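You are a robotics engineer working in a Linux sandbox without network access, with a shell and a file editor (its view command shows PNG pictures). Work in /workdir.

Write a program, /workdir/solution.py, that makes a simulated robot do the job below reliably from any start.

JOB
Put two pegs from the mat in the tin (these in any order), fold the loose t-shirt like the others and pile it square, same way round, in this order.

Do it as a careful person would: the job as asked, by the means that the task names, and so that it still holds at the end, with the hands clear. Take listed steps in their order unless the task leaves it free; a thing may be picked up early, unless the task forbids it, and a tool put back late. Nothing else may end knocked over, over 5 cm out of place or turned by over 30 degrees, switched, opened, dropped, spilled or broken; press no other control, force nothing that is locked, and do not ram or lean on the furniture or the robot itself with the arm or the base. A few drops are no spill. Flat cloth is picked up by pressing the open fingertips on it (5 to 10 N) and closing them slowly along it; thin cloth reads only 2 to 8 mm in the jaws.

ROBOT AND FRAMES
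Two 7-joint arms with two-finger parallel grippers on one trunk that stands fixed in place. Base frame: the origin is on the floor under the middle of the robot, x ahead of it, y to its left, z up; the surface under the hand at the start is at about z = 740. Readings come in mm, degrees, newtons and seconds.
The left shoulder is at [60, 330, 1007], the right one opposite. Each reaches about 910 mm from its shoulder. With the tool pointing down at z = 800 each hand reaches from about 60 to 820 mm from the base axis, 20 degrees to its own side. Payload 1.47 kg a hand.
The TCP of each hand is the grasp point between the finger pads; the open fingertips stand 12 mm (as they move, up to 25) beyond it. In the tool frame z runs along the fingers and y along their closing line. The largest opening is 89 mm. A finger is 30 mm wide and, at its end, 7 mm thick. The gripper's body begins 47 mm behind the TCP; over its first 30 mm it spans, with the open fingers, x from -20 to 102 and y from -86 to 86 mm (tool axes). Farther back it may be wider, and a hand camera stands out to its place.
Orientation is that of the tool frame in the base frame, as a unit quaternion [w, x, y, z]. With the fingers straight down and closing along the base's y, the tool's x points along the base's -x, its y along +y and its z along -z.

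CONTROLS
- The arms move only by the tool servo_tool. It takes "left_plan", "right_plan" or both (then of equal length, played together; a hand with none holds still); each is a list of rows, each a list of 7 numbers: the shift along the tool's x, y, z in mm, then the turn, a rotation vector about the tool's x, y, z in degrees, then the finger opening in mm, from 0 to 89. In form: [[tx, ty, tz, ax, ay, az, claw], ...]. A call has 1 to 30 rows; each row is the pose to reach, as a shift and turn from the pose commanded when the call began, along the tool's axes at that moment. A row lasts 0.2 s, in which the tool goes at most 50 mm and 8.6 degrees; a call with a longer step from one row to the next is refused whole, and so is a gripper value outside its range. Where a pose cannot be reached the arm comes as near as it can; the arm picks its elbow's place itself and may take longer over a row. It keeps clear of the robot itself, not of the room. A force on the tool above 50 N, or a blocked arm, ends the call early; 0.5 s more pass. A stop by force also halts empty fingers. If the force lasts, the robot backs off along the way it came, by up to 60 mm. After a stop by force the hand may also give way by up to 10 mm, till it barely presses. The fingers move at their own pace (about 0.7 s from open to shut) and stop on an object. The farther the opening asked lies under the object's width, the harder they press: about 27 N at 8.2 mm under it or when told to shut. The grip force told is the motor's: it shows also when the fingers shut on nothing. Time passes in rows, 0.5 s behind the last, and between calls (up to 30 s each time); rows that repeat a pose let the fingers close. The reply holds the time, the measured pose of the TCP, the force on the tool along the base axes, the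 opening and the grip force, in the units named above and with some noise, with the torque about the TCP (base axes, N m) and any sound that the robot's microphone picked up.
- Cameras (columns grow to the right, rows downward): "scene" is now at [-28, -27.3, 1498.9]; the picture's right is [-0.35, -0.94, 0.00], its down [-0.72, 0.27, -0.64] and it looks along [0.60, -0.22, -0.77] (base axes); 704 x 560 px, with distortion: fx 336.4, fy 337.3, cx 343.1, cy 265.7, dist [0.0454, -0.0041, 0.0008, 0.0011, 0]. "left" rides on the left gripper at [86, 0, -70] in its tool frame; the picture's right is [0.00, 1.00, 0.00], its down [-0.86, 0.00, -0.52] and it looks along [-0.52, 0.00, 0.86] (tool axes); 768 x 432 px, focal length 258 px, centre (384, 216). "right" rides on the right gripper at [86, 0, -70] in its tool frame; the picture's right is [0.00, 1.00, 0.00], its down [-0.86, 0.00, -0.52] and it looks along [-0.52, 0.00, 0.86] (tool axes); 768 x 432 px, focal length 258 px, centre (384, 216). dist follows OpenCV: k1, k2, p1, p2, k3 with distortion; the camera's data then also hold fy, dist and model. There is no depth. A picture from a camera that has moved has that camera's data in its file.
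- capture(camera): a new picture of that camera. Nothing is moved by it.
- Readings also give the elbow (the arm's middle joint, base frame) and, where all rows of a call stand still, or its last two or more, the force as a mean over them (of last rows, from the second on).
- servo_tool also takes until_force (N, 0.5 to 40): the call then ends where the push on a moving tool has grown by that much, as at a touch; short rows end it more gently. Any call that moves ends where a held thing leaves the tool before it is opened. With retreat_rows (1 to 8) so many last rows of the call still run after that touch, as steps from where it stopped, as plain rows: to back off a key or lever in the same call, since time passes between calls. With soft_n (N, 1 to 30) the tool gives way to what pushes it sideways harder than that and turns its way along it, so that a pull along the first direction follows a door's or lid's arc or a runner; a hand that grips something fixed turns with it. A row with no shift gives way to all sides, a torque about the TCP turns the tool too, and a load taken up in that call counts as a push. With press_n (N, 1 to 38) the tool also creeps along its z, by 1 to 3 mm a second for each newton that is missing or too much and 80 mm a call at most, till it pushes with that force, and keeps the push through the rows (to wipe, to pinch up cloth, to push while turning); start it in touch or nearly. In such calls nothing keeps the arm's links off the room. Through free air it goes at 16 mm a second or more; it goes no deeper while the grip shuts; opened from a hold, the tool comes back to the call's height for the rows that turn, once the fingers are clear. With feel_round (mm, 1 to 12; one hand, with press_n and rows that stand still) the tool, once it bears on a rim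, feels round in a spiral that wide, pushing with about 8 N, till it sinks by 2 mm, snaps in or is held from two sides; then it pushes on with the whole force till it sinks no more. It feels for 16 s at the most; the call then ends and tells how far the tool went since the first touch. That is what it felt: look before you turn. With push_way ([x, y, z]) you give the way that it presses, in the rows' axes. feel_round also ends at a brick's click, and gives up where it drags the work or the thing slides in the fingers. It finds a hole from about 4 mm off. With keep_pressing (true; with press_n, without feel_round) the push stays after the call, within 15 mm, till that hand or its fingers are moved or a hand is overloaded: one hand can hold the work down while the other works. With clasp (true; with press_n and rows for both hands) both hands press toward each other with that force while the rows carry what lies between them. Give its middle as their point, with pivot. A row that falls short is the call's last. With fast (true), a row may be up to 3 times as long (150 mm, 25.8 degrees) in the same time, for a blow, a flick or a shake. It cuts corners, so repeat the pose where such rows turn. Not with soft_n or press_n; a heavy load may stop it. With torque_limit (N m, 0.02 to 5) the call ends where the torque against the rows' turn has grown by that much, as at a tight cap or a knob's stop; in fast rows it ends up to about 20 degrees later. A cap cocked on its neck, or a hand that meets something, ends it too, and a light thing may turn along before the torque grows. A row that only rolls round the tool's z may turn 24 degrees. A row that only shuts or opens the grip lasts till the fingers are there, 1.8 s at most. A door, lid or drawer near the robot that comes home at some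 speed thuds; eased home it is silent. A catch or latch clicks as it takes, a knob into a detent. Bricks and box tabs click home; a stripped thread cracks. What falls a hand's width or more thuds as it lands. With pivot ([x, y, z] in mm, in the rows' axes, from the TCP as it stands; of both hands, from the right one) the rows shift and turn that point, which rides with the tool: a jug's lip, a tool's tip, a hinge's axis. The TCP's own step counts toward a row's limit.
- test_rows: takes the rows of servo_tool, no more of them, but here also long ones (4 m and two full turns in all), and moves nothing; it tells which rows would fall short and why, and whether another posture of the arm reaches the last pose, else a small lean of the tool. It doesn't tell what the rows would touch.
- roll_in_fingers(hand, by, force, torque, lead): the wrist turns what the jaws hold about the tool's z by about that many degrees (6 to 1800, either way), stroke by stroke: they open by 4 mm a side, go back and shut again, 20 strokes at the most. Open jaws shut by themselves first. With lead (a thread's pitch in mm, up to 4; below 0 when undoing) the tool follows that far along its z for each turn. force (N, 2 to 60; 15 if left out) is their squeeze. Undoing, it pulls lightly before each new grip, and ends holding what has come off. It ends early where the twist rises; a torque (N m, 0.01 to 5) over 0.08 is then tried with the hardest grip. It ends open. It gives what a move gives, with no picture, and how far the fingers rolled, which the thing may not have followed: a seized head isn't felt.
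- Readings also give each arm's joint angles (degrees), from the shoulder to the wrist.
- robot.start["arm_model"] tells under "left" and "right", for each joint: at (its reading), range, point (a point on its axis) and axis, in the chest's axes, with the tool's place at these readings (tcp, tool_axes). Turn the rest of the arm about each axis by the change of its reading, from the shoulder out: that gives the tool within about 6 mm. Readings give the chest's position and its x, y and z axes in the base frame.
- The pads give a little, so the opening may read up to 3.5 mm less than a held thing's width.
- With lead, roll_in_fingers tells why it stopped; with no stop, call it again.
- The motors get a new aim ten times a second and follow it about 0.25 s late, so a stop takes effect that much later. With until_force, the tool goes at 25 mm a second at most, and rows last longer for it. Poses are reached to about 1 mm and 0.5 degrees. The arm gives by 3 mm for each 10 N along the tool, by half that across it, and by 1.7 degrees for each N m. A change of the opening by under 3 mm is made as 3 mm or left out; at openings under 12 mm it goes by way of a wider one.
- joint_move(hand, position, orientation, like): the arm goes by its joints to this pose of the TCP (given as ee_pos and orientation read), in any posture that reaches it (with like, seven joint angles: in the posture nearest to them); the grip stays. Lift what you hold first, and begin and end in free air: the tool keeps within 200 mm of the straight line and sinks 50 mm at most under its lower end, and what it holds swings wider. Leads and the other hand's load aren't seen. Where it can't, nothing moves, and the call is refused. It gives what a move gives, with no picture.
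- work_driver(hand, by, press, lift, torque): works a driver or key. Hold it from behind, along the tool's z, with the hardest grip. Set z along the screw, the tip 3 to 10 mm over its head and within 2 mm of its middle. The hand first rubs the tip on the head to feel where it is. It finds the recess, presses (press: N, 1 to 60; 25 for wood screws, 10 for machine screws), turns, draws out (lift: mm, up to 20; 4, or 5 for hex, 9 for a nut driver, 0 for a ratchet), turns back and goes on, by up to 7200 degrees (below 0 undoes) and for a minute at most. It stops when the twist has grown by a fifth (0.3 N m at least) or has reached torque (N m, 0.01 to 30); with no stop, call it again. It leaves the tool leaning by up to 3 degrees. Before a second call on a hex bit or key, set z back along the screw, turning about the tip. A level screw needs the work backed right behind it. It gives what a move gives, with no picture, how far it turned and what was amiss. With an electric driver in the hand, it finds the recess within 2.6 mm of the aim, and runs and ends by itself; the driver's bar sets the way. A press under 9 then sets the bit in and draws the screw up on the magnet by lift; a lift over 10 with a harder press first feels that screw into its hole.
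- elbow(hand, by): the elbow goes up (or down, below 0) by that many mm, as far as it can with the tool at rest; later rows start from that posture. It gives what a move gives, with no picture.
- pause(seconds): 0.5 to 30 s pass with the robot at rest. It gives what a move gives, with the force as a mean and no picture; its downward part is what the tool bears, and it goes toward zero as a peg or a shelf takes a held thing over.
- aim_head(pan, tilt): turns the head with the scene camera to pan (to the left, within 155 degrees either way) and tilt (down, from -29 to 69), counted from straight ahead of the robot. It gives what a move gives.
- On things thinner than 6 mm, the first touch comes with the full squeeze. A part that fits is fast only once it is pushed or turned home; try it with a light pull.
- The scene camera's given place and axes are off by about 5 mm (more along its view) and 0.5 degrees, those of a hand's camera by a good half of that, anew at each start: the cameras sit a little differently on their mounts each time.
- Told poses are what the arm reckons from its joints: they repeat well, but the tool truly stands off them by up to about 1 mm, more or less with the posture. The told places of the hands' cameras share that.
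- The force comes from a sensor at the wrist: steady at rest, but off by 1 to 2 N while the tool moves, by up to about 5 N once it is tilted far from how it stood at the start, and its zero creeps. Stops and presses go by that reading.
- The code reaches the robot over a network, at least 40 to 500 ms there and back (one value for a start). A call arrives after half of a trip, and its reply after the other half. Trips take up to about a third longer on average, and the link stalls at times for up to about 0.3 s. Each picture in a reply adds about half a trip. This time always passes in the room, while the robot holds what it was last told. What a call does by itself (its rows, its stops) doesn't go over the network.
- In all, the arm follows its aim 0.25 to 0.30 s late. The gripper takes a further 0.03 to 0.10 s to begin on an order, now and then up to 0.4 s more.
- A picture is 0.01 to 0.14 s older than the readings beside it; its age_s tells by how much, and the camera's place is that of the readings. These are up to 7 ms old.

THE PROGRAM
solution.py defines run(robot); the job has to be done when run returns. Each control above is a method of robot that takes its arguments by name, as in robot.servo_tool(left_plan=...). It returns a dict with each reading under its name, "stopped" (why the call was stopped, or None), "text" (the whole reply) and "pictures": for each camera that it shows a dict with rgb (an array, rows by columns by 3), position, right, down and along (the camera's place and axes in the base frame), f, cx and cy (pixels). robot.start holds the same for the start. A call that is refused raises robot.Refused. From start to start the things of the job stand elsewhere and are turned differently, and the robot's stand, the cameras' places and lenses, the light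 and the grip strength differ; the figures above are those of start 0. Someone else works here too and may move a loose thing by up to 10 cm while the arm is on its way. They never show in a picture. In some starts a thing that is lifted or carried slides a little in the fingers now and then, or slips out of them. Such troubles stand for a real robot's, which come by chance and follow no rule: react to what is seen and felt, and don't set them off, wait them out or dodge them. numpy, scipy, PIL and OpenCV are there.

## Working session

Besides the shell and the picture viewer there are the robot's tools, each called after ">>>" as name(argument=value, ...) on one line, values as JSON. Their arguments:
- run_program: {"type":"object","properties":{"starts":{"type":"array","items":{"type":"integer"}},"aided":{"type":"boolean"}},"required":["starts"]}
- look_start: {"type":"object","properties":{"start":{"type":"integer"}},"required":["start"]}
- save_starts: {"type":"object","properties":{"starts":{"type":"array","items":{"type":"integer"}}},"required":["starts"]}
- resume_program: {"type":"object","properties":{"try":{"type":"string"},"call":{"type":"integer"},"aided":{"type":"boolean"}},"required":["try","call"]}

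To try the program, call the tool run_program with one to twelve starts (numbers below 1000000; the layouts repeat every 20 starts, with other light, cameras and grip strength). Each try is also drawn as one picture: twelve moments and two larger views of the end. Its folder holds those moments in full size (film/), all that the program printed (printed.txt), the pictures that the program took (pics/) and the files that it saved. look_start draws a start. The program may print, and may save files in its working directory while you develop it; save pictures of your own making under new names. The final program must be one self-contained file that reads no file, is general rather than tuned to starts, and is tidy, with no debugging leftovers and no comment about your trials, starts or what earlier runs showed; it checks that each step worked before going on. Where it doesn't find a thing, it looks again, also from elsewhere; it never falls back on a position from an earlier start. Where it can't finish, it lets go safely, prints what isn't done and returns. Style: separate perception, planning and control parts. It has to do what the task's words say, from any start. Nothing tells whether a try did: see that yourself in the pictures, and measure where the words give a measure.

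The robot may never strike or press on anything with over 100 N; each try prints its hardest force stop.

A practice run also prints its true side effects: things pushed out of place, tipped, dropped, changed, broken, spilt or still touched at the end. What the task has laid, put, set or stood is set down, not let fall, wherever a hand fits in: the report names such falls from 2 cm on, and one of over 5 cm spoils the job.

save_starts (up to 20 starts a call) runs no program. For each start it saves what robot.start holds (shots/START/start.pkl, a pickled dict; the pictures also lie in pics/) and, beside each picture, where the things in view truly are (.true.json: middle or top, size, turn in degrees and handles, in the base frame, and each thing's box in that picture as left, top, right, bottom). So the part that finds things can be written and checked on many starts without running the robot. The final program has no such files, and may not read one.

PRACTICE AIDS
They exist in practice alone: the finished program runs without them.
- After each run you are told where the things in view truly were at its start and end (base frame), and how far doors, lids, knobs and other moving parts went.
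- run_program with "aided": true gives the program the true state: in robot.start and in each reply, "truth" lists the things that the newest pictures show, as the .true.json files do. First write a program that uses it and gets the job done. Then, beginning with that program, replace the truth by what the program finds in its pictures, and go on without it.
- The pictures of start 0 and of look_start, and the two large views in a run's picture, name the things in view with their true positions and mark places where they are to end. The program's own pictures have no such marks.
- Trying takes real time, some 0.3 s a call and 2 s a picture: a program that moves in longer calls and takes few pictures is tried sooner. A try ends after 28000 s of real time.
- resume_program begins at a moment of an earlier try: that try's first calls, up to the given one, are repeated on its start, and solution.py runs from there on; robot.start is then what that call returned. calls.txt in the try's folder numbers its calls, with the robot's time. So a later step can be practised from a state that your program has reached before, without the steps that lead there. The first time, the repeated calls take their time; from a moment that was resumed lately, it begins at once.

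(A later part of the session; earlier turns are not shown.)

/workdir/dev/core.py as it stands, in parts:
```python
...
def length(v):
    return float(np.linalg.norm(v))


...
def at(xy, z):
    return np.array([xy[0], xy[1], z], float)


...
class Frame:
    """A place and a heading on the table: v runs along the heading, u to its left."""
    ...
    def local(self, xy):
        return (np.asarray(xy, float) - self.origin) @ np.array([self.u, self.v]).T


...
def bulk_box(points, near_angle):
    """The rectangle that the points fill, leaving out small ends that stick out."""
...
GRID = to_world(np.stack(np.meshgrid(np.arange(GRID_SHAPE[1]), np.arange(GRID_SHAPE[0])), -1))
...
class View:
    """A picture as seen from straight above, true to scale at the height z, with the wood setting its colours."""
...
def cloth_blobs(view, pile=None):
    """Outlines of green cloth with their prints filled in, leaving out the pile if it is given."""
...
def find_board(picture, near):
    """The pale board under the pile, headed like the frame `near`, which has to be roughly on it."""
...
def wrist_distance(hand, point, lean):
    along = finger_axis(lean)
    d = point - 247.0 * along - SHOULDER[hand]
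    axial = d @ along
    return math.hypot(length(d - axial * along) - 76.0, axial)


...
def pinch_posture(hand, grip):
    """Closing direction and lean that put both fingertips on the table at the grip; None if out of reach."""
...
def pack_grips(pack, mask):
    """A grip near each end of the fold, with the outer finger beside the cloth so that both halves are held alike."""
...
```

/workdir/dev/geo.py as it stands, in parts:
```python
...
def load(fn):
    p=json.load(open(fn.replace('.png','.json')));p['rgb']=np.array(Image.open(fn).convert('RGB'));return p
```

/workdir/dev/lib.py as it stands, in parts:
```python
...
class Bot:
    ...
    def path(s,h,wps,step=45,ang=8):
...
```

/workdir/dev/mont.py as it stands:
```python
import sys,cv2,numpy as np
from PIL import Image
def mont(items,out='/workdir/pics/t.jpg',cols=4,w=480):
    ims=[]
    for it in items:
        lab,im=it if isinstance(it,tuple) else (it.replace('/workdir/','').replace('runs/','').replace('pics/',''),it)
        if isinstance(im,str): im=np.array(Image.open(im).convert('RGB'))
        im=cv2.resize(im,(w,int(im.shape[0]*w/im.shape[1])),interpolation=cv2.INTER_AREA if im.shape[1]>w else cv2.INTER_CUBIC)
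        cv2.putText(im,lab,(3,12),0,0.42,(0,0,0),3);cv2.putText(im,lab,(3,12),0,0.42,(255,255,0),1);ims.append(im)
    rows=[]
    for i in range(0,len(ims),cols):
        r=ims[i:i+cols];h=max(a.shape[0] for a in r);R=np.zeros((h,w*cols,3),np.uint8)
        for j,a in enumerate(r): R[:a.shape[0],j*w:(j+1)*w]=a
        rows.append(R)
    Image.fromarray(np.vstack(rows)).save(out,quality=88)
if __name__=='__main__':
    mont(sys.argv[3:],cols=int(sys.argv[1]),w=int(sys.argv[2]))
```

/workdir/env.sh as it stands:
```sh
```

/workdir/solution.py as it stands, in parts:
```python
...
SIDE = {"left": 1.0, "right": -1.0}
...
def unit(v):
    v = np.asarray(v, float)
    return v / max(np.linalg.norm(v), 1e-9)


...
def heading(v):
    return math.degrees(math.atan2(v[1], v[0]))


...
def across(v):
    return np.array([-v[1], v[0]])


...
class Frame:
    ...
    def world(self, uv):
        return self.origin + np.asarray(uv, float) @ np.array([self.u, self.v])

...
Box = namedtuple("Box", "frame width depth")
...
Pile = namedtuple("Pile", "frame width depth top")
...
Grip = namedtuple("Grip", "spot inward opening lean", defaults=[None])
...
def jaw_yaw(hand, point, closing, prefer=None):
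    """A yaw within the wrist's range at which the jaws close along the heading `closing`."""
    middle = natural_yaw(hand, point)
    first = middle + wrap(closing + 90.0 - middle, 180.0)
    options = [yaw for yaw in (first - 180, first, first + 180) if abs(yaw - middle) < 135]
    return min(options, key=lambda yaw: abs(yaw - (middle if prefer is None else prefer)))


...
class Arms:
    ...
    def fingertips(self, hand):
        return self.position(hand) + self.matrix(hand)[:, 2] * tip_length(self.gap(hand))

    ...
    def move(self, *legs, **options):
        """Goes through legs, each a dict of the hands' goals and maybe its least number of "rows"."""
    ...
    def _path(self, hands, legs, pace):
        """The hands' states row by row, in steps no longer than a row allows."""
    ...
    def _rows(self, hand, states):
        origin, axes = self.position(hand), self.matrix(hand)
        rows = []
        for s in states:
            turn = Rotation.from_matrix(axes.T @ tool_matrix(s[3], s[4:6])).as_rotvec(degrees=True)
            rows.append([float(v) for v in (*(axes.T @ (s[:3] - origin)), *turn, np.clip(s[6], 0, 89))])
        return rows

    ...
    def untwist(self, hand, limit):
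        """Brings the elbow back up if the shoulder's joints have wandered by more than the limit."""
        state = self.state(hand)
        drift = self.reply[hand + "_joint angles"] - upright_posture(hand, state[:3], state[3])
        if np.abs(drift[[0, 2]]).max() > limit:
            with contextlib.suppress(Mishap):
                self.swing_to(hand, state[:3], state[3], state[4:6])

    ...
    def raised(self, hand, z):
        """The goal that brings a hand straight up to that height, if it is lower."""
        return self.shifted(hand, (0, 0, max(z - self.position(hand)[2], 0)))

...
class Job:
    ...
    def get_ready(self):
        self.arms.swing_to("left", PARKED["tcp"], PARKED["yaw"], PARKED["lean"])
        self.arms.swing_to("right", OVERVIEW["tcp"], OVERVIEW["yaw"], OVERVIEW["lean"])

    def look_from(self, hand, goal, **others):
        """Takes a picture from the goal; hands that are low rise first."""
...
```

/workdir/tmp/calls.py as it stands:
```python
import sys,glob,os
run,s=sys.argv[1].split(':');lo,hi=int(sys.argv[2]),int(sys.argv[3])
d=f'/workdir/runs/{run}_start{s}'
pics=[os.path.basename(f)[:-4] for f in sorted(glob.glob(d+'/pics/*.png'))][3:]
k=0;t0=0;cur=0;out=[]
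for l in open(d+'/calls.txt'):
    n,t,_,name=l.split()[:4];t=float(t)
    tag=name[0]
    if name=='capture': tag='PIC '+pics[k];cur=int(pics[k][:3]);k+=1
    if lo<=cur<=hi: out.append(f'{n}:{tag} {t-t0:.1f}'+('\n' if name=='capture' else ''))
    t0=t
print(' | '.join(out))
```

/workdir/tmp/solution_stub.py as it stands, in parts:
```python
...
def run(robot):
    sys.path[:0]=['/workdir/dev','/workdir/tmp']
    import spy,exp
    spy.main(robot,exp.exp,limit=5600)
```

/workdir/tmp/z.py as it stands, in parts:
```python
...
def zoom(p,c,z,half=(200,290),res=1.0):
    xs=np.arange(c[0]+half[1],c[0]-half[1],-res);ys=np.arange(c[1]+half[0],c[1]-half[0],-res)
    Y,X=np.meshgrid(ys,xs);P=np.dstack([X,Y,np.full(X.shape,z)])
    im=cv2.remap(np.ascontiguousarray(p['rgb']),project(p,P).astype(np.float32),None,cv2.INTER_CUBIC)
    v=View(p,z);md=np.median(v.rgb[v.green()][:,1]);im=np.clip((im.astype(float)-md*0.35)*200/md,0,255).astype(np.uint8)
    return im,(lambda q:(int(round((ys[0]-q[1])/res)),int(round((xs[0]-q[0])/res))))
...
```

View /workdir/pics/t2.jpg

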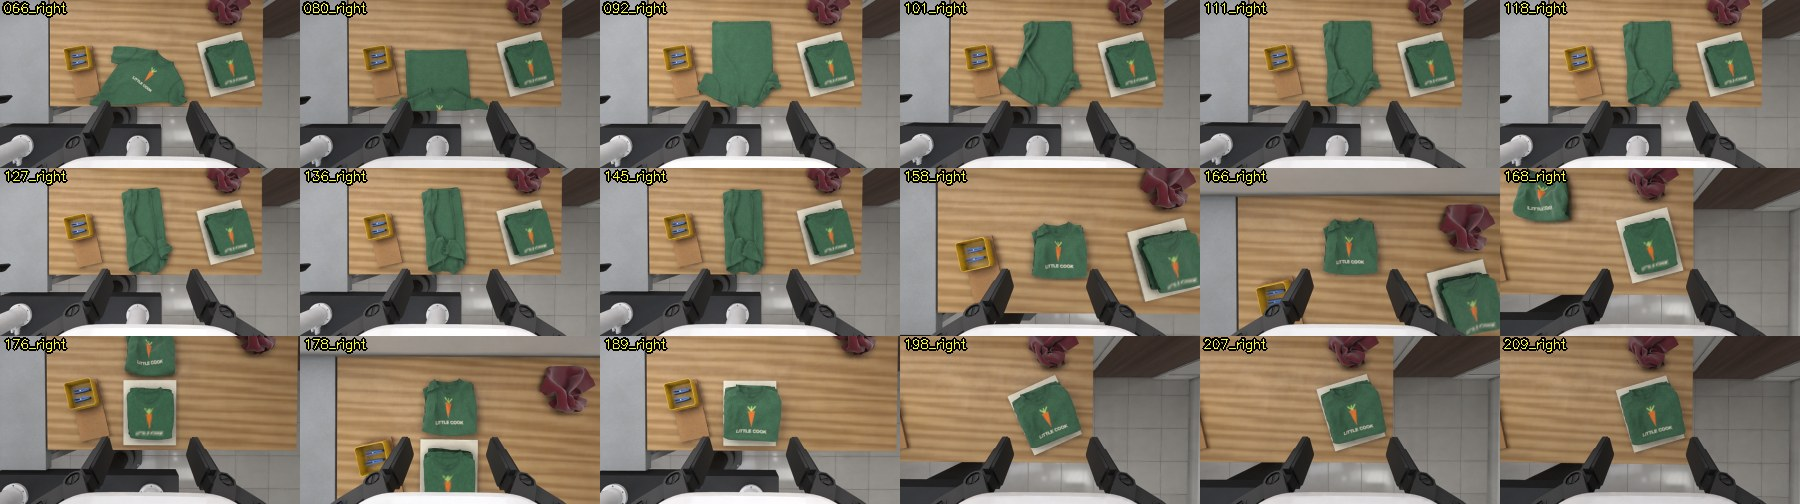

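```bash
cd /workdir; . ./env.sh; python3 tmp/z.py 6 028:212:{111,127,136,145} 028:212:178:752:780:-330 028:212:189:799:480:-340 028:205:{089,096,106,116,125} 028:205:138:752 028:205:{146,149}:752:780:-330 028:205:161:752:780:-330  028:205:172:799:480:-340 028:233:{402,409}; python3 tmp/calls.py 028:205 79 172
```

```text
028:212:111 [ 539. -396.] 274x458 6
028:212:127 [ 537. -374.] 225x462 7
028:212:136 [ 538. -371.] 218x463 5
028:212:145 [ 532. -366.] 213x459 2
028:212:178:752:780:-330 [ 755. -328.] 223x230 1
028:212:189:799:480:-340 [ 464. -334.] 235x235 0
028:205:089 [ 521. -353.] 403x469 5
028:205:096 [ 520. -353.] 405x467 5
028:205:106 [ 533. -374.] 301x469 5
028:205:116 [ 520. -353.] 289x470 17
028:205:125 [ 540. -323.] 189x472 1
028:205:138:752 [ 599. -320.] 193x226 -5
028:205:146:752:780:-330 [ 758. -334.] 193x227 -6
028:205:149:752:780:-330 [ 756. -328.] 217x226 -6
028:205:161:752:780:-330 [ 758. -334.] 193x227 -6
028:205:172:799:480:-340 [ 468. -331.] 215x237 2
028:233:402 [ 545. -366.] 198x482 -3
028:233:409 [ 548. -367.] 200x476 -3
61:PIC 079_right 0.3
 | 62:s 2.6 | 63:s 1.5 | 64:s 2.2 | 65:s 3.2 | 66:s 2.0 | 67:s 3.0 | 68:j 1.6 | 69:PIC 089_right 0.4
 | 70:s 2.2 | 71:s 1.4 | 72:s 2.9 | 73:s 2.5 | 74:s 2.2 | 75:PIC 096_right 0.4
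 | 76:s 2.2 | 77:s 1.5 | 78:s 7.2 | 79:s 2.9 | 80:s 1.7 | 81:s 1.9 | 82:j 1.8 | 83:PIC 106_right 0.3
 | 84:s 3.0 | 85:s 2.2 | 86:s 2.3 | 87:s 3.2 | 88:s 2.4 | 89:s 2.4 | 90:j 1.8 | 91:PIC 116_right 0.4
 | 92:s 1.8 | 93:s 1.5 | 94:s 7.4 | 95:s 2.5 | 96:s 1.7 | 97:s 2.1 | 98:j 2.4 | 99:PIC 125_right 0.3
 | 100:s 2.3 | 101:s 1.5 | 102:s 2.3 | 103:s 2.2 | 104:s 2.7 | 105:s 4.7 | 106:s 1.9 | 107:s 2.6 | 108:j 1.2 | 109:j 1.5 | 110:PIC 138_right 0.4
 | 111:s 2.6 | 112:s 2.0 | 113:s 4.3 | 114:s 1.2 | 115:s 2.1 | 116:j 1.9 | 117:PIC 146_right 0.4
 | 118:s 2.4 | 119:j 1.9 | 120:PIC 149_right 0.3
 | 121:s 1.8 | 122:s 1.7 | 123:s 2.9 | 124:s 5.4 | 125:s 1.5 | 126:s 1.9 | 127:PIC 157_right 0.3
 | 128:s 1.8 | 129:j 1.6 | 130:PIC 161_right 0.3
 | 131:s 2.7 | 132:s 1.7 | 133:s 2.2 | 134:s 2.3 | 135:s 3.8 | 136:s 3.5 | 137:s 3.1 | 138:s 2.4 | 139:j 1.8 | 140:PIC 172_right 0.3
 | 141:s 3.1 | 142:s 1.5 | 143:s 2.8 | 144:s 5.2 | 145:s 1.5 | 146:s 3.2 | 147:j 2.4
```

View /workdir/pics/t.jpg

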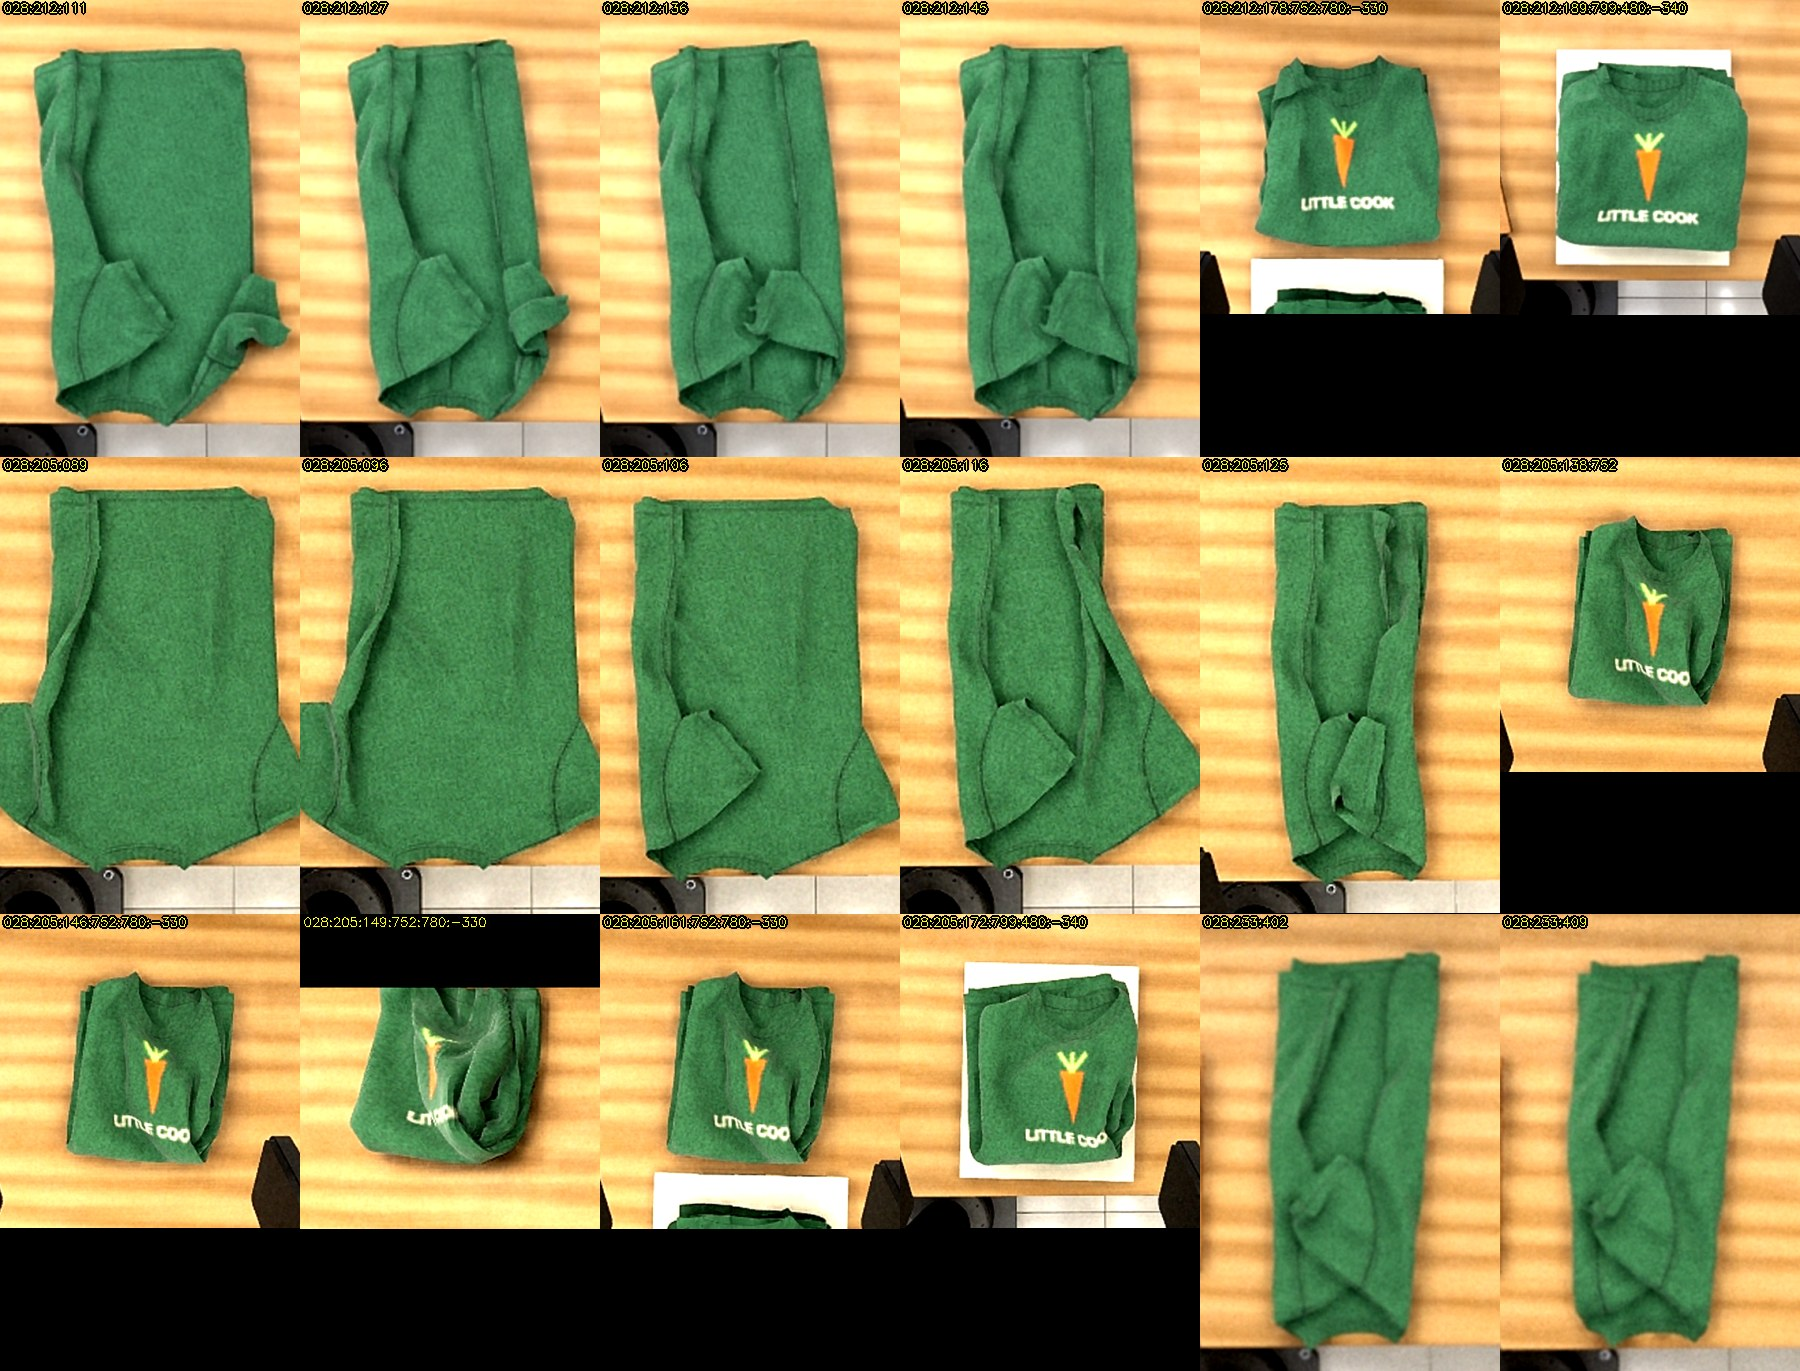

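```bash
cd /workdir; . ./env.sh; cat > tmp/gap.py <<'EOF'
import sys,glob,os
sys.path[:0]=['/workdir/dev','/workdir/tmp']
from core import *
from geo import load
from mont import mont
from z import zoom
it=[]
for d in sorted(glob.glob('/workdir/runs/%s_start*'%(sys.argv[1] if len(sys.argv)>1 else '028'))):
    fs=sorted(glob.glob(d+'/pics/*_right.png'))[1:];ps=[load(f) for f in fs]
    for i,p in enumerate(ps[1:-1],1):
        a,b=ps[i-1],ps[i+1]
        if abs(p['position'][2]-1180)<6 and p['position'][0]>690 and abs(b['position'][2]-1220)<6 and b['position'][1]>-450:
            j=i-1
            while abs(ps[j]['position'][2]-1220)>6: j-=1
            a=ps[j]
            near=Frame((465,p['position'][1]),0);B=find_board(a,near);B2=find_board(b,near)
            if B is None or a['position'][1]<-450: continue
            v=View(p,752);m=min(cloth_blobs(v),key=lambda m:length(GRID[m].mean(0)-(770,-330)));pk=bulk_box(GRID[m],0)
            out=[]
            for h,g in pack_grips(pk,m).items():
                po=pinch_posture(h,g);tip=g.spot-po[0]*23*np.sign(po[0]@g.inward)
                out.append((h[0],g.spot.round().tolist(),round(float(B.frame.local(tip)[1]-B.depth/2)),round(length(po[1])),round(wrist_distance(h,at(g.spot,765),g.lean))))
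            print(d[-3:],os.path.basename(fs[i])[:3],'board',B.frame.origin.round(),'%.0f %.0fx%.0f'%(B.frame.angle,B.width,B.depth),'moved',B2 and (B2.frame.origin-B.frame.origin).round(),B2 and '%.0fx%.0f'%B2[1:],'pack %.0fx%.0f a %.0f'%(pk.width,pk.depth,pk.frame.angle),out)
            im,px=zoom(p,pk.frame.origin,752,(150,150),0.8);it.append((d[-3:]+' '+os.path.basename(fs[i])[:3],im))
mont(it,cols=5,w=360)
EOF
python3 tmp/gap.py
```

```text
201 225 board [ 469. -329.] -1 249x310 moved None None pack 218x227 a -10 [('l', [666.0, -247.0], 21, 48, 721), ('r', [637.0, -411.0], -5, 12, 490)]
205 161 board [ 471. -329.] -1 250x310 moved [-0. -0.] 250x309 pack 193x227 a -6 [('l', [658.0, -251.0], 9, 48, 716), ('r', [647.0, -395.0], 2, 12, 500)]
206 163 board [ 464. -327.] -1 250x310 moved [-0.  0.] 249x310 pack 204x237 a 0 [('l', [656.0, -250.0], 15, 45, 711), ('r', [654.0, -406.0], 14, 12, 513)]
208 161 board [ 467. -323.] -2 249x310 moved [-1. -1.] 248x309 pack 208x234 a 1 [('l', [652.0, -244.0], 8, 39, 703), ('r', [650.0, -398.0], 8, 12, 509)]
212 178 board [ 468. -326.] 0 248x308 moved [0. 0.] 248x308 pack 223x230 a 1 [('l', [654.0, -244.0], 10, 45, 705), ('r', [652.0, -418.0], 8, 12, 515)]
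212 362 board [ 463. -322.] 1 249x309 moved [0. 0.] 248x308 pack 201x239 a 3 [('l', [650.0, -252.0], 12, 45, 706), ('r', [662.0, -406.0], 21, 12, 524)]
215 155 board [ 466. -325.] -1 251x311 moved [-1. -0.] 251x310 pack 214x231 a 2 [('l', [656.0, -244.0], 12, 45, 706), ('r', [656.0, -410.0], 14, 12, 518)]
217 171 board [ 466. -323.] 0 250x312 moved [-2.  0.] 250x312 pack 216x242 a 5 [('l', [653.0, -241.0], 11, 42, 702), ('r', [662.0, -408.0], 18, 12, 526)]
219 296 board [ 468. -327.] -0 252x313 moved [-1. -1.] 251x312 pack 202x234 a 6 [('l', [645.0, -251.0], 0, 42, 702), ('r', [664.0, -405.0], 18, 12, 528)]
222 303 board [ 463. -338.] 0 248x310 moved [-0.  0.] 248x310 pack 208x233 a 5 [('l', [649.0, -261.0], 11, 48, 712), ('r', [662.0, -420.0], 22, 12, 529)]
224 158 board [ 474. -330.] -2 251x311 moved [12. -5.] 251x310 pack 210x231 a 0 [('l', [654.0, -252.0], 1, 45, 711), ('r', [650.0, -414.0], 1, 12, 511)]Traceback (most recent call last):
  File "/workdir/tmp/gap.py", line 21, in <module>
    po=pinch_posture(h,g);tip=g.spot-po[0]*23*np.sign(po[0]@g.inward)
                                     ~~^^^
TypeError: 'NoneType' object is not subscriptable
```

View /workdir/pics/t.jpg

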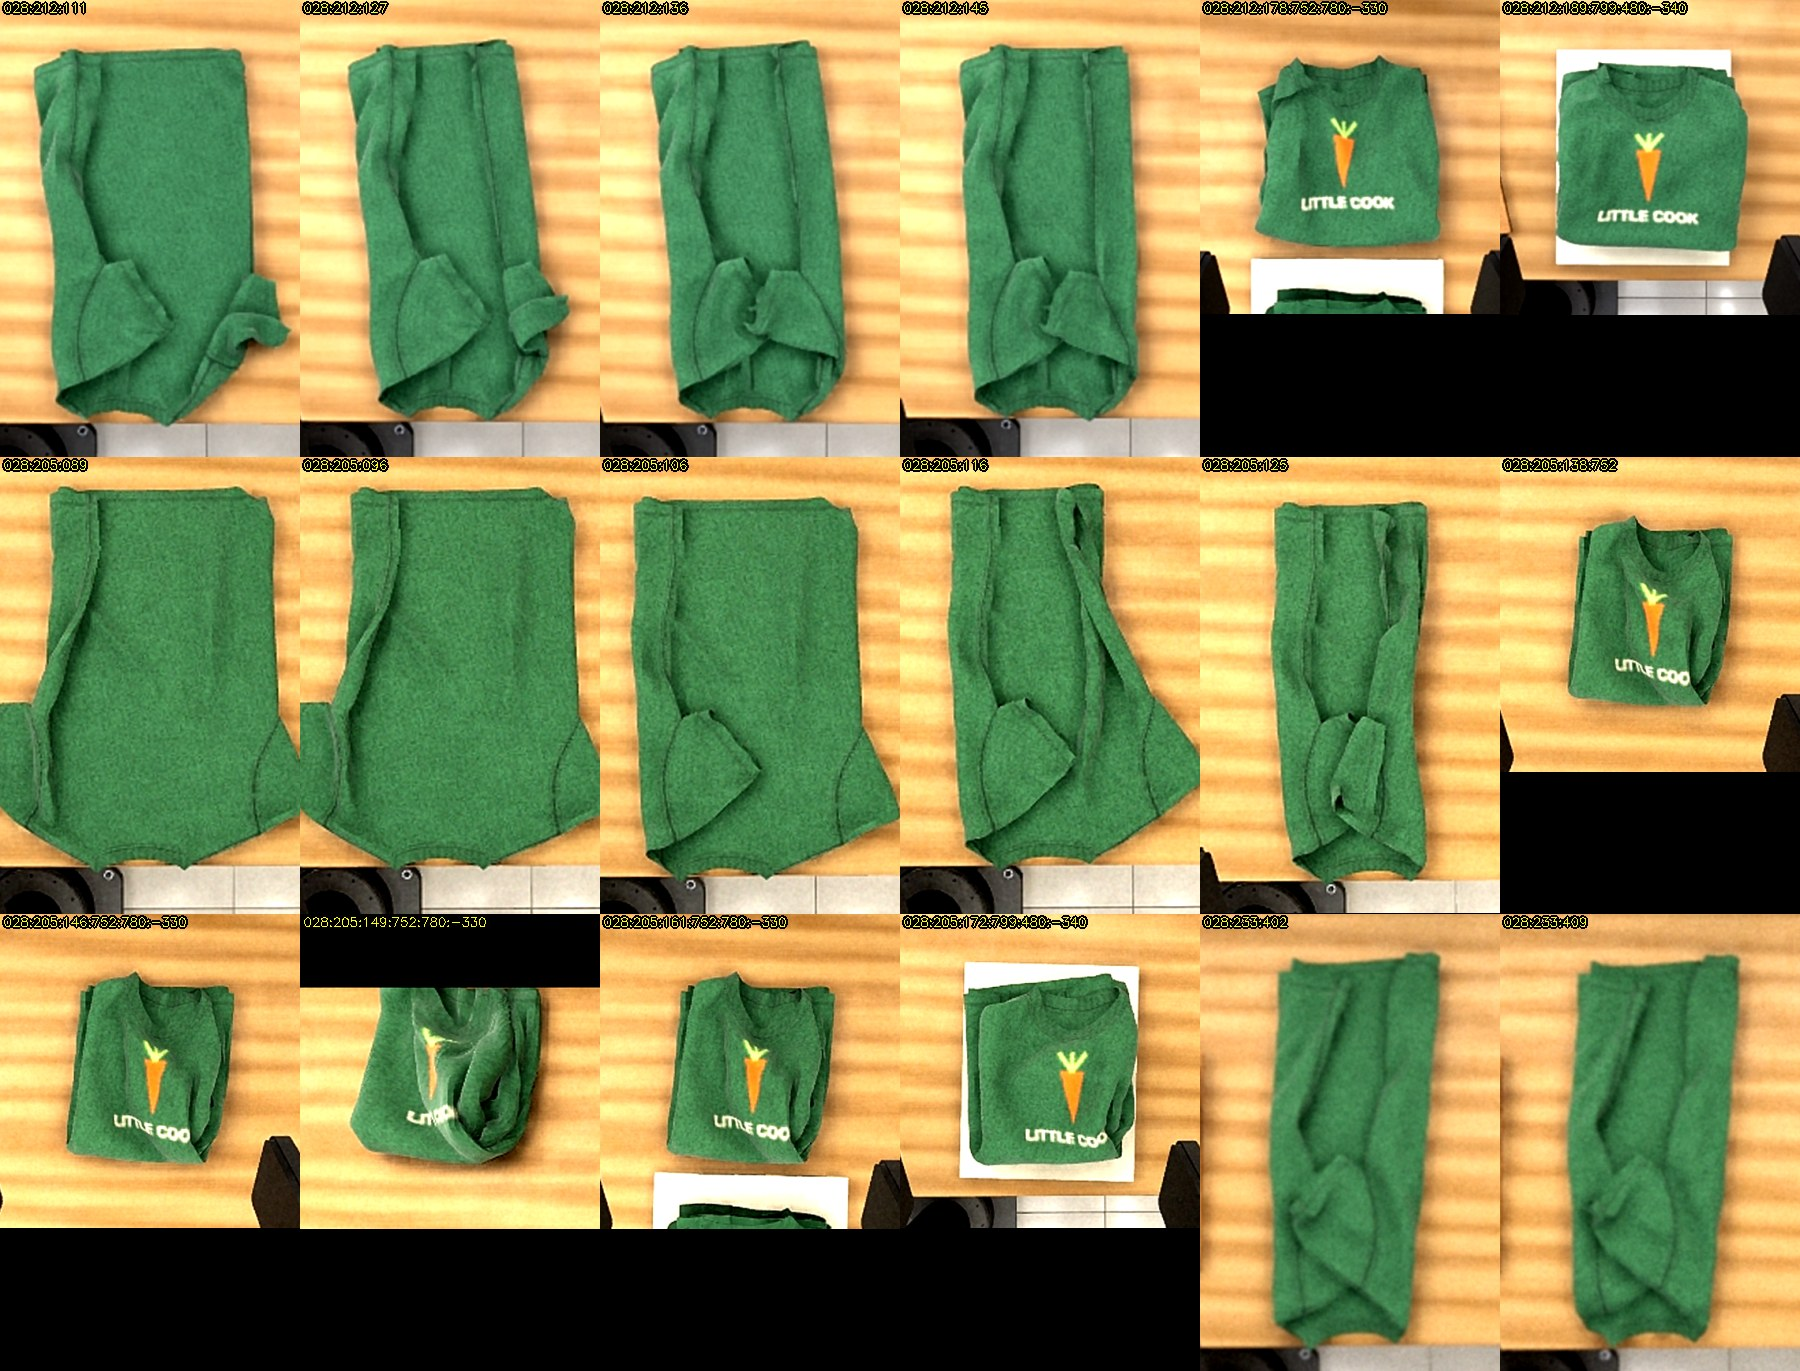

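```bash
cd /workdir; . ./env.sh; cat dev/spy.py; cat tmp/exp.py; grep -rh "test_rows" runs/0*/printed.txt runs/0*/log.txt 2>/dev/null | head -5 | cut -c1-500
```

```text
"""dev wrapper: logs calls, saves pictures with truth"""
import os,sys,time,json,traceback,builtins
import numpy as np
from PIL import Image
class Spy:
    def __init__(s,robot,core,scene=True,limit=4000):
        s.r=robot;s.start=robot.start;s.Refused=robot.Refused;s.core=core;s.t0=time.time();s.f=open('log.txt','a',buffering=1)
        s.n=0;s.calls=0;s.last=robot.start;s.truth=None;s.things={};s.scene=scene;s.limit=limit;s.see(robot.start)
        d=os.getcwd();s.id=int(d.split('start')[-1].split('_')[0]) if 'start' in d else 0
        core.print=lambda *a:s.log('PRINT',*a)
    def see(s,r):
        for t in r.get('truth') or []:
            if t['name']=='green t-shirt': s.truth=t
        s.all=r.get('truth')
    def log(s,*a): print(f'[{time.time()-s.t0:.0f}|{s.last["time"]}|c{s.calls}]',*a,file=s.f)
    def where(s):
        st=[f for f in traceback.extract_stack() if f.filename.endswith('core.py')]
        names=[f.name for f in st if f.name not in('move','picture','run','look_from','order')]
        return '.'.join(names[-2:])
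    def brief(s,r,hands):
        o=[]
        for h in hands:
            o.append(f"{h[0]} {np.round(r[h+'_ee_pos']).astype(int).tolist()} gap {r[h+'_finger_gap']} F {r[h+'_ft_force']} q {[round(q) for q in r[h+'_joint angles']]};".replace(', ',','))
        return o+[(r['stopped'] or '')[:90]]+[l[:170] for l in r['text'].split('\n') if 'reach' in l or 'sound' in l or 'heard' in l]
    def servo_tool(s,**k):
        if time.time()-s.t0>s.limit: raise TimeoutError
        r=s.last=s.r.servo_tool(**k);s.calls+=1;s.see(r);hs=[h for h in('left','right') if h+'_plan' in k]
        s.log(s.where(),len(k[hs[0]+'_plan']),*[a for a in k if 'plan' not in a and a!='push_way'],*s.brief(r,hs))
        if s.scene and 'peg' not in s.where() and 'press_n' not in k and any(k[h+'_plan'][-1][6]==0 for h in hs): s.capture(camera='scene')
        return r
    def joint_move(s,**k):
        r=s.last=s.r.joint_move(**k);s.calls+=1;s.log('joint',*s.brief(r,[k['hand']]));return r
    def capture(s,camera):
        r=s.r.capture(camera=camera);s.calls+=1;s.see(r);s.n+=1;p=r['pictures'][camera];tag=s.where().split('.')
        tag=tag[-1] if tag[-1] not in('look_at_shirt','let_go','pinch') else tag[0]
        name=f'{camera[0]}{s.n:03d}_{tag}'
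        Image.fromarray(p['rgb']).save(name+'.png',compress_level=1)
        json.dump({**{k:(v.tolist() if hasattr(v,'tolist') else v) for k,v in p.items() if k!='rgb'},'truth':s.truth,'all':s.all,'call':s.calls},open(name+'.json','w'))
        t=s.truth
        if camera!='scene': s.log('  pic',name,*([np.array(t['own_corners']+[t['neck']]).astype(int).tolist(),t['lies_open'],t['top_z']] if t else []))
        return r
    def __getattr__(s,n): return getattr(s.r,n)
    def watch(s,*names):
        def show(v):
            if isinstance(v,s.core.Frame): return f'F({v.origin[0]:.0f},{v.origin[1]:.0f},{v.angle:.1f})'
            if isinstance(v,np.ndarray): return 'mask' if v.size>9 else str(v.round(1).tolist())
            if isinstance(v,dict): return '{'+','.join(f'{a}:{show(b)}' for a,b in v.items())+'}'
            if isinstance(v,(tuple,list)): return '('+','.join(show(a) for a in v)+')'
            return f'{v:.1f}' if isinstance(v,(float,np.floating)) else str(v)
        s.show=show
        for n in names:
            def wrap(f,n=n):
                def g(*a,**k):
                    v=f(*a,**k);s.log('  =',n,show(v));return v
                return g
            if hasattr(s.core,n): setattr(s.core,n,wrap(getattr(s.core,n)))
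def main(robot,fn,**k):
    sys.path.insert(0,'/workdir/dev')
    import core
    spy=Spy(robot,core,**k)
    spy.watch('find_tin','find_pegs','find_folded','find_flank','find_hem','find_body','shoulder_grips','pack_grips','find_board','sleeve_grips','hem_grips','left_reach','is_face_up','lay_line','crossing','find_strip','widest_place','edge_grip')
    try: fn(spy,core)
    except BaseException: spy.log(traceback.format_exc());print(traceback.format_exc()[-200:])
    spy.log('END')
import numpy as np
def exp(spy,core):
    real=core.pack_fault
    def fault(view,mask,pack,pile):
        f=real(view,mask,pack,pile)
        spy.log('  FAULT',f,spy.show(pack),core.overhang(mask,pack).round());return f
    core.pack_fault=fault
    real2=core.pile_fault
    def fault2(view,mask,pile):
        f=real2(view,mask,pile)
        spy.log('  PILE',f,spy.show(pile),core.overhang(mask,pile).round())
        if f is None and spy.id in (123,131):
            def stop(self):
                self.look_at_shirt();raise SystemExit
            core.Job.spread=stop
            return 'test'
        return f
    core.pile_fault=fault2
    core.run(spy)
```

```bash
cd /workdir; . ./env.sh; cp tmp/exp.py tmp/exp_027.py; cat > tmp/exp.py <<'EOF'
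import numpy as np,math,re
def exp(spy,core):
    C=core;job=C.Job(spy);arms=job.arms;job.get_ready()
    job.pile=C.Pile(C.Frame((565,-768),0),210,234,789);job.tin=C.Box(C.Frame((591,-110),0),122,122)
    def test(*legs):
        path=arms._path(C.HANDS,legs,1.0)[:30]
        r=spy.r.test_rows(**{h+'_plan':arms._rows(h,[s[h] for s in path]) for h in C.HANDS})
        return r['text'].replace('\n',' / ')
    first=True
    for oy,ang in ((-385,2.3),(-410,4),(-345,0)):
        frame=C.Frame((285,oy),ang)
        job.look_from('right',C.OVERVIEW,left=C.PARKED) if 0 else arms.move({'right':C.OVERVIEW,'left':C.PARKED},fast=True)
        for h in C.HANDS: arms.untwist(h,18)
        over,down={},{}
        for h,side in C.SIDE.items():
            slope=C.unit(C.SHOULDER_END-C.NECK)*(side,1);edge=frame.world(C.NECK*(side,1)+18*slope)
            inward=C.unit(frame.world(side*C.across(slope))-frame.origin)
            g=C.Grip(edge+5*inward,inward,26.0,-6*side*C.across(inward))
            inward,lean=C.pinch_posture(h,g);tips=C.at(g.spot+13*inward,752)
            over[h]=dict(tips=tips+[0,0,70],yaw=C.jaw_yaw(h,tips,C.heading(inward),side*65),lean=lean,claw=0);down[h]=dict(tips=tips,lean=lean)
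        arms.move(over,{'rows':1},fast=True);arms.move(down,{'rows':1})
        held={h:frame.local(arms.fingertips(h)[:2]) for h in C.HANDS};travel=450
        for name,wl,wr,rise in (('base',(0,-20),(0,20),90),('l-15,-20',(-15,-20),(0,20),90),('l-15,-30',(-15,-30),(0,20),90),('l0,-35',(0,-35),(0,20),90),('r-20,20',(0,-20),(-20,20),90),('both',(-15,-30),(-20,20),90),('r0,35',(0,-20),(0,35),90),('r0,8',(0,-20),(0,8),90),('low',(0,-20),(0,20),65)):
            for tow in (80,100,120,145):
                def to(shift,z,rows=1):
                    k=np.clip(1-shift/200,0,1);w={'left':np.array(wl)*k+np.array((0,-20))*(1-k),'right':np.array(wr)*k+np.array((0,20))*(1-k)}
                    return dict(rows=rows,**{h:dict(tips=C.at(frame.world(held[h]+(0,shift-tow)),740+z),wish=w[h]) for h in C.HANDS})
                arc=np.linspace(0,math.pi,16)[1:9]
                t=test(to(tow*.8,20),to(0,22,3),*(to(travel*(1-math.cos(a))/2,27+rise*math.sin(a)) for a in arc))
                spy.log('T',oy,name,tow,'x',round(frame.world(held['left']+(0,-tow))[0]),t[:420] if first else t[:260]);first=False
        arms.move({h:arms.raised(h,900) for h in C.HANDS})
EOF
cp tmp/solution_stub.py solution.py; sed -i 's/limit=5600/limit=1500,scene=False/' solution.py; cat solution.py
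```

```text
import sys
def run(robot):
    sys.path[:0]=['/workdir/dev','/workdir/tmp']
    import spy,exp
    spy.main(robot,exp.exp,limit=1500,scene=False)
```

>>> run_program(starts=[13], aided=true)

```text
start 13: the program ran to its end; ended at 64 s after 122 calls; force stops 0; side effects: none; picture: runs/029_start13/film.png
truly, at the start (base frame, mm): peg middle [421.0, -114.0, 756.0], turned -100.0 degrees; tin top [591.0, -110.0, 752.0], turned -89.0 degrees; peg middle [481.0, -112.0, 756.0], turned -75.0 degrees; green t-shirt middle [506.0, -385.0, 775.0], its own corners (two of the hem, then the upper outer ends) [[587.0, -389.0, 742.0], [511.0, -408.0, 741.0], [490.0, -287.0, 741.0], [567.0, -458.0, 743.0]], the middle of its top edge [415.0, -332.0, 741.0], 17% lying open; mat middle [521.0, -111.0, 744.0], turned -89.0 degrees; folded green t-shirt middle [565.0, -767.0, 779.0], turned -90.0 degrees; tin middle [591.0, -110.0, 768.0], turned -89.0 degrees; folded green t-shirt middle [574.0, -764.0, 758.0], turned -92.0 degrees; cream linen board middle [571.0, -765.0, 744.0], turned -91.0 degrees
truly, at the end (base frame, mm): peg middle [421.0, -114.0, 756.0], turned -100.0 degrees; tin top [591.0, -110.0, 752.0], turned -89.0 degrees; peg middle [481.0, -112.0, 756.0], turned -75.0 degrees; green t-shirt middle [506.0, -385.0, 775.0], its own corners (two of the hem, then the upper outer ends) [[587.0, -389.0, 742.0], [511.0, -408.0, 741.0], [490.0, -287.0, 741.0], [567.0, -458.0, 743.0]], the middle of its top edge [415.0, -332.0, 741.0], 17% lying open; mat middle [521.0, -111.0, 744.0], turned -89.0 degrees; tin middle [591.0, -110.0, 768.0], turned -89.0 degrees
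```

```bash
cd /workdir; cut -c1-330 runs/029_start13/log.txt | head -50
```

```text
[6|3.6|c1] joint l [400,90,1000] gap 88.8 F [-0.2,0.0,0.2] q [35,-11,0,124,0,68,-10]; 
[13|7.9|c2] joint r [380,-400,1200] gap 88.8 F [-0.4,-0.1,-0.4] q [-19,-49,0,129,10,70,-19]; 
[15|8.9|c3]  1 fast l [400,90,1000] gap 88.8 F [0.1,0.1,-0.1] q [35,-11,0,124,0,68,-10]; r [380,-399,1200] gap 88.8 F [-0.2,0.0,-0.2] q [-18,-49,0,129,10,70,-20]; 
[19|11.0|c4]  5 fast l [308,-316,848] gap 0.0 F [0.0,0.1,0.1] q [58,50,16,66,-9,61,-41]; r [311,-451,846] gap 0.0 F [0.1,0.2,0.2] q [-40,-23,13,160,11,49,27]; 
[22|12.4|c5]  3 l [307,-316,776] gap 0.0 F [0.0,0.0,-0.3] q [58,55,15,68,-10,54,-40]; r [314,-452,777] gap 0.0 F [0.1,-0.3,-0.1] q [-40,-9,13,163,11,31,26]; 
[22|12.4|c5] T -385 base 80 x 226 every row is in reach
[23|12.4|c5] T -385 base 100 x 206 every row is in reach
[26|12.4|c5] T -385 base 120 x 186 left hand would fall short: row 5 (row 5: the arm would meet the other arm; short by 21.0 mm and 0.0 degrees; another posture of the arm reaches the last pose)
[27|12.4|c5] T -385 base 145 x 161 left hand would fall short: row 4, 5 (row 4: the arm would meet the other arm; short by 7.0 mm and 0.0 degrees; another posture of the arm reaches the last pose)
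[28|12.4|c5] T -385 l-15,-20 80 x 226 every row is in reach
[29|12.4|c5] T -385 l-15,-20 100 x 206 every row is in reach
[29|12.4|c5] T -385 l-15,-20 120 x 186 every row is in reach
[30|12.4|c5] T -385 l-15,-20 145 x 161 every row is in reach
[31|12.4|c5] T -385 l-15,-30 80 x 226 every row is in reach
[31|12.4|c5] T -385 l-15,-30 100 x 206 every row is in reach
[32|12.4|c5] T -385 l-15,-30 120 x 186 every row is in reach
[33|12.4|c5] T -385 l-15,-30 145 x 161 every row is in reach
[34|12.4|c5] T -385 l0,-35 80 x 226 every row is in reach
[34|12.4|c5] T -385 l0,-35 100 x 206 every row is in reach
[35|12.4|c5] T -385 l0,-35 120 x 186 every row is in reach
[36|12.4|c5] T -385 l0,-35 145 x 161 left hand would fall short: row 6, 7, 8 (row 6: the arm would meet the robot's body; short by 12.0 mm and 1.0 degrees; another posture of the arm reaches the last pose)
[36|12.4|c5] T -385 r-20,20 80 x 226 every row is in reach
[37|12.4|c5] T -385 r-20,20 100 x 206 every row is in reach
[38|12.4|c5] T -385 r-20,20 120 x 186 left hand would fall short: row 5, 6, 7 (row 5: the arm would meet the other arm; short by 20.0 mm and 0.0 degrees; another posture of the arm reaches the last pose)
[40|12.4|c5] T -385 r-20,20 145 x 161 left hand would fall short: row 4, 5, 6, 7, 8 (row 4: the arm would meet the other arm; short by 6.0 mm and 0.0 degrees; another posture of the arm reaches the last pose) / right hand would fall short: row 6 (row 6: the arm would meet the other arm; short by 1
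[41|12.4|c5] T -385 both 80 x 226 every row is in reach
[42|12.4|c5] T -385 both 100 x 206 every row is in reach
[43|12.4|c5] T -385 both 120 x 186 every row is in reach
[44|12.4|c5] T -385 both 145 x 161 every row is in reach
[44|12.4|c5] T -385 r0,35 80 x 226 every row is in reach
[45|12.4|c5] T -385 r0,35 100 x 206 left hand would fall short: row 7 (row 7: the arm would meet the other arm; short by 14.0 mm and 0.0 degrees; another posture of the arm reaches the last pose)
[47|12.4|c5] T -385 r0,35 120 x 186 left hand would fall short: row 6 (row 6: the arm would meet the other arm; short by 21.0 mm and 0.0 degrees; another posture of the arm reaches the last pose)
[48|12.4|c5] T -385 r0,35 145 x 161 left hand would fall short: row 6, 7, 9 (row 6: the arm would meet the robot's body; short by 13.0 mm and 0.0 degrees; another posture of the arm reaches the last pose) / right hand would fall short: row 8, 9 (row 8: the arm would meet the other arm; short by 
[49|12.4|c5] T -385 r0,8 80 x 226 every row is in reach
[50|12.4|c5] T -385 r0,8 100 x 206 every row is in reach
[51|12.4|c5] T -385 r0,8 120 x 186 left hand would fall short: row 5 (row 5: the arm would meet the other arm; short by 20.0 mm and 0.0 degrees; another posture of the arm reaches the last pose)
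[53|12.4|c5] T -385 r0,8 145 x 161 left hand would fall short: row 4, 5, 6, 7, 8 (row 4: the arm would meet the other arm; short by 7.0 mm and 0.0 degrees; another posture of the arm reaches the last pose) / right hand would fall short: row 6 (row 6: the arm would meet the other arm; short by 1
[54|12.4|c5] T -385 low 80 x 226 every row is in reach
[55|12.4|c5] T -385 low 100 x 206 every row is in reach
[56|12.4|c5] T -385 low 120 x 186 left hand would fall short: row 5 (row 5: the arm would meet the other arm; short by 21.0 mm and 0.0 degrees; another posture of the arm reaches the last pose)
[57|12.4|c5] T -385 low 145 x 161 left hand would fall short: row 4, 5 (row 4: the arm would meet the other arm; short by 7.0 mm and 0.0 degrees; another posture of the arm reaches the last pose)
[60|25.0|c6]  3 l [307,-316,899] gap 0.0 F [0.0,-0.2,-0.3] q [58,48,17,61,-9,68,-41]; r [313,-452,900] gap 0.0 F [0.2,0.1,-0.4] q [-39,-30,10,155,10,60,27]; 
[64|27.5|c7]  4 fast l [400,89,1001] gap 88.4 F [0.0,0.1,-0.3] q [33,-11,2,124,0,68,-10]; r [380,-400,1199] gap 88.8 F [0.0,-0.1,-0.3] q [-19,-49,0,129,10,70,-20]; 
[67|30.2|c8]  5 fast l [305,-339,845] gap 0.0 F [0.2,-0.1,-0.1] q [60,56,17,55,-11,66,-38]; r [316,-476,848] gap 0.0 F [0.3,0.0,0.1] q [-40,-19,8,157,8,48,24]; 
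[73|32.5|c9]  3 l [305,-342,778] gap 0.0 F [0.3,0.0,-0.5] q [60,61,16,58,-12,58,-38]; r [315,-476,777] gap 0.0 F [0.9,0.2,-0.3] q [-39,-6,9,160,7,31,24]; 
[73|32.5|c9] T -410 base 80 x 224 every row is in reach
[75|32.5|c9] T -410 base 100 x 204 left hand would fall short: row 5 (row 5: the arm would meet the other arm; short by 12.0 mm and 0.0 degrees; another posture of the arm reaches the last pose)
[76|32.5|c9] T -410 base 120 x 185 left hand would fall short: row 5 (row 5: the arm would meet the other arm; short by 23.0 mm and 0.0 degrees; another posture of the arm reaches the last pose)
[77|32.5|c9] T -410 base 145 x 160 left hand would fall short: row 4, 5 (row 4: the arm would meet the other arm; short by 19.0 mm and 0.0 degrees; another posture of the arm reaches the last pose)
[78|32.5|c9] T -410 l-15,-20 80 x 224 every row is in reach
```

```bash
cd /workdir; cp tmp/core_028.py solution.py; grep "\] T" runs/029_start13/log.txt | sed 's/.*\] T //; s/every row is in reach/OK/; s/hand would fall short: //; s/(row [0-9]*: the arm would//; s/; short.*//' | awk '{k=$1" "$2; $1="";$2="";a[k]=a[k]" |"$0; if(!(k in o)){o[k]=1;l[n++]=k}} END{for(i=0;i<n;i++)print l[i],a[l[i]]}' | sed 's/meet the//g' | cut -c1-230
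```

```text
-385 base  |  80 x 226 OK |  100 x 206 OK |  120 x 186 left row 5  other arm |  145 x 161 left row 4, 5  other arm
-385 l-15,-20  |  80 x 226 OK |  100 x 206 OK |  120 x 186 OK |  145 x 161 OK
-385 l-15,-30  |  80 x 226 OK |  100 x 206 OK |  120 x 186 OK |  145 x 161 OK
-385 l0,-35  |  80 x 226 OK |  100 x 206 OK |  120 x 186 OK |  145 x 161 left row 6, 7, 8  robot's body
-385 r-20,20  |  80 x 226 OK |  100 x 206 OK |  120 x 186 left row 5, 6, 7  other arm |  145 x 161 left row 4, 5, 6, 7, 8  other arm
-385 both  |  80 x 226 OK |  100 x 206 OK |  120 x 186 OK |  145 x 161 OK
-385 r0,35  |  80 x 226 OK |  100 x 206 left row 7  other arm |  120 x 186 left row 6  other arm |  145 x 161 left row 6, 7, 9  robot's body
-385 r0,8  |  80 x 226 OK |  100 x 206 OK |  120 x 186 left row 5  other arm |  145 x 161 left row 4, 5, 6, 7, 8  other arm
-385 low  |  80 x 226 OK |  100 x 206 OK |  120 x 186 left row 5  other arm |  145 x 161 left row 4, 5  other arm
-410 base  |  80 x 224 OK |  100 x 204 left row 5  other arm |  120 x 185 left row 5  other arm |  145 x 160 left row 4, 5  other arm
-410 l-15,-20  |  80 x 224 OK |  100 x 204 OK |  120 x 185 OK |  145 x 160 left row 5, 6  other arm
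-410 l-15,-30  |  80 x 224 OK |  100 x 204 OK |  120 x 185 OK |  145 x 160 OK
-410 l0,-35  |  80 x 224 OK |  100 x 204 OK |  120 x 185 left row 7  other arm |  145 x 160 left row 6, 7, 8  other arm
-410 r-20,20  |  80 x 224 OK |  100 x 204 left row 6, 7  other arm |  120 x 185 left row 5  other arm |  145 x 160 left row 4  other arm
-410 both  |  80 x 224 OK |  100 x 204 OK |  120 x 185 OK |  145 x 160 OK
-410 r0,35  |  80 x 224 OK |  100 x 204 left row 6  other arm |  120 x 185 left row 6  other arm |  145 x 160 left row 5  other arm
-410 r0,8  |  80 x 224 OK |  100 x 204 left row 5, 6  other arm |  120 x 185 left row 5  other arm |  145 x 160 left row 4  other arm
-410 low  |  80 x 224 OK |  100 x 204 left row 5  other arm |  120 x 185 left row 5  other arm |  145 x 160 left row 4, 5  other arm
-345 base  |  80 x 229 OK |  100 x 209 OK |  120 x 189 OK |  145 x 164 left row 6, 7  other arm
-345 l-15,-20  |  80 x 229 OK |  100 x 209 OK |  120 x 189 OK |  145 x 164 OK
-345 l-15,-30  |  80 x 229 OK |  100 x 209 OK |  120 x 189 OK |  145 x 164 OK
-345 l0,-35  |  80 x 229 OK |  100 x 209 OK |  120 x 189 OK |  145 x 164 OK
-345 r-20,20  |  80 x 229 OK |  100 x 209 OK |  120 x 189 OK |  145 x 164 left row 5, 6, 7  other arm
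-345 both  |  80 x 229 OK |  100 x 209 OK |  120 x 189 OK |  145 x 164 OK
-345 r0,35  |  80 x 229 OK |  100 x 209 OK |  120 x 189 OK |  145 x 164 left row 7, 8  other arm
-345 r0,8  |  80 x 229 OK |  100 x 209 OK |  120 x 189 OK |  145 x 164 left row 5, 6  other arm
-345 low  |  80 x 229 OK |  100 x 209 OK |  120 x 189 OK |  145 x 164 left row 6, 7  other arm
```

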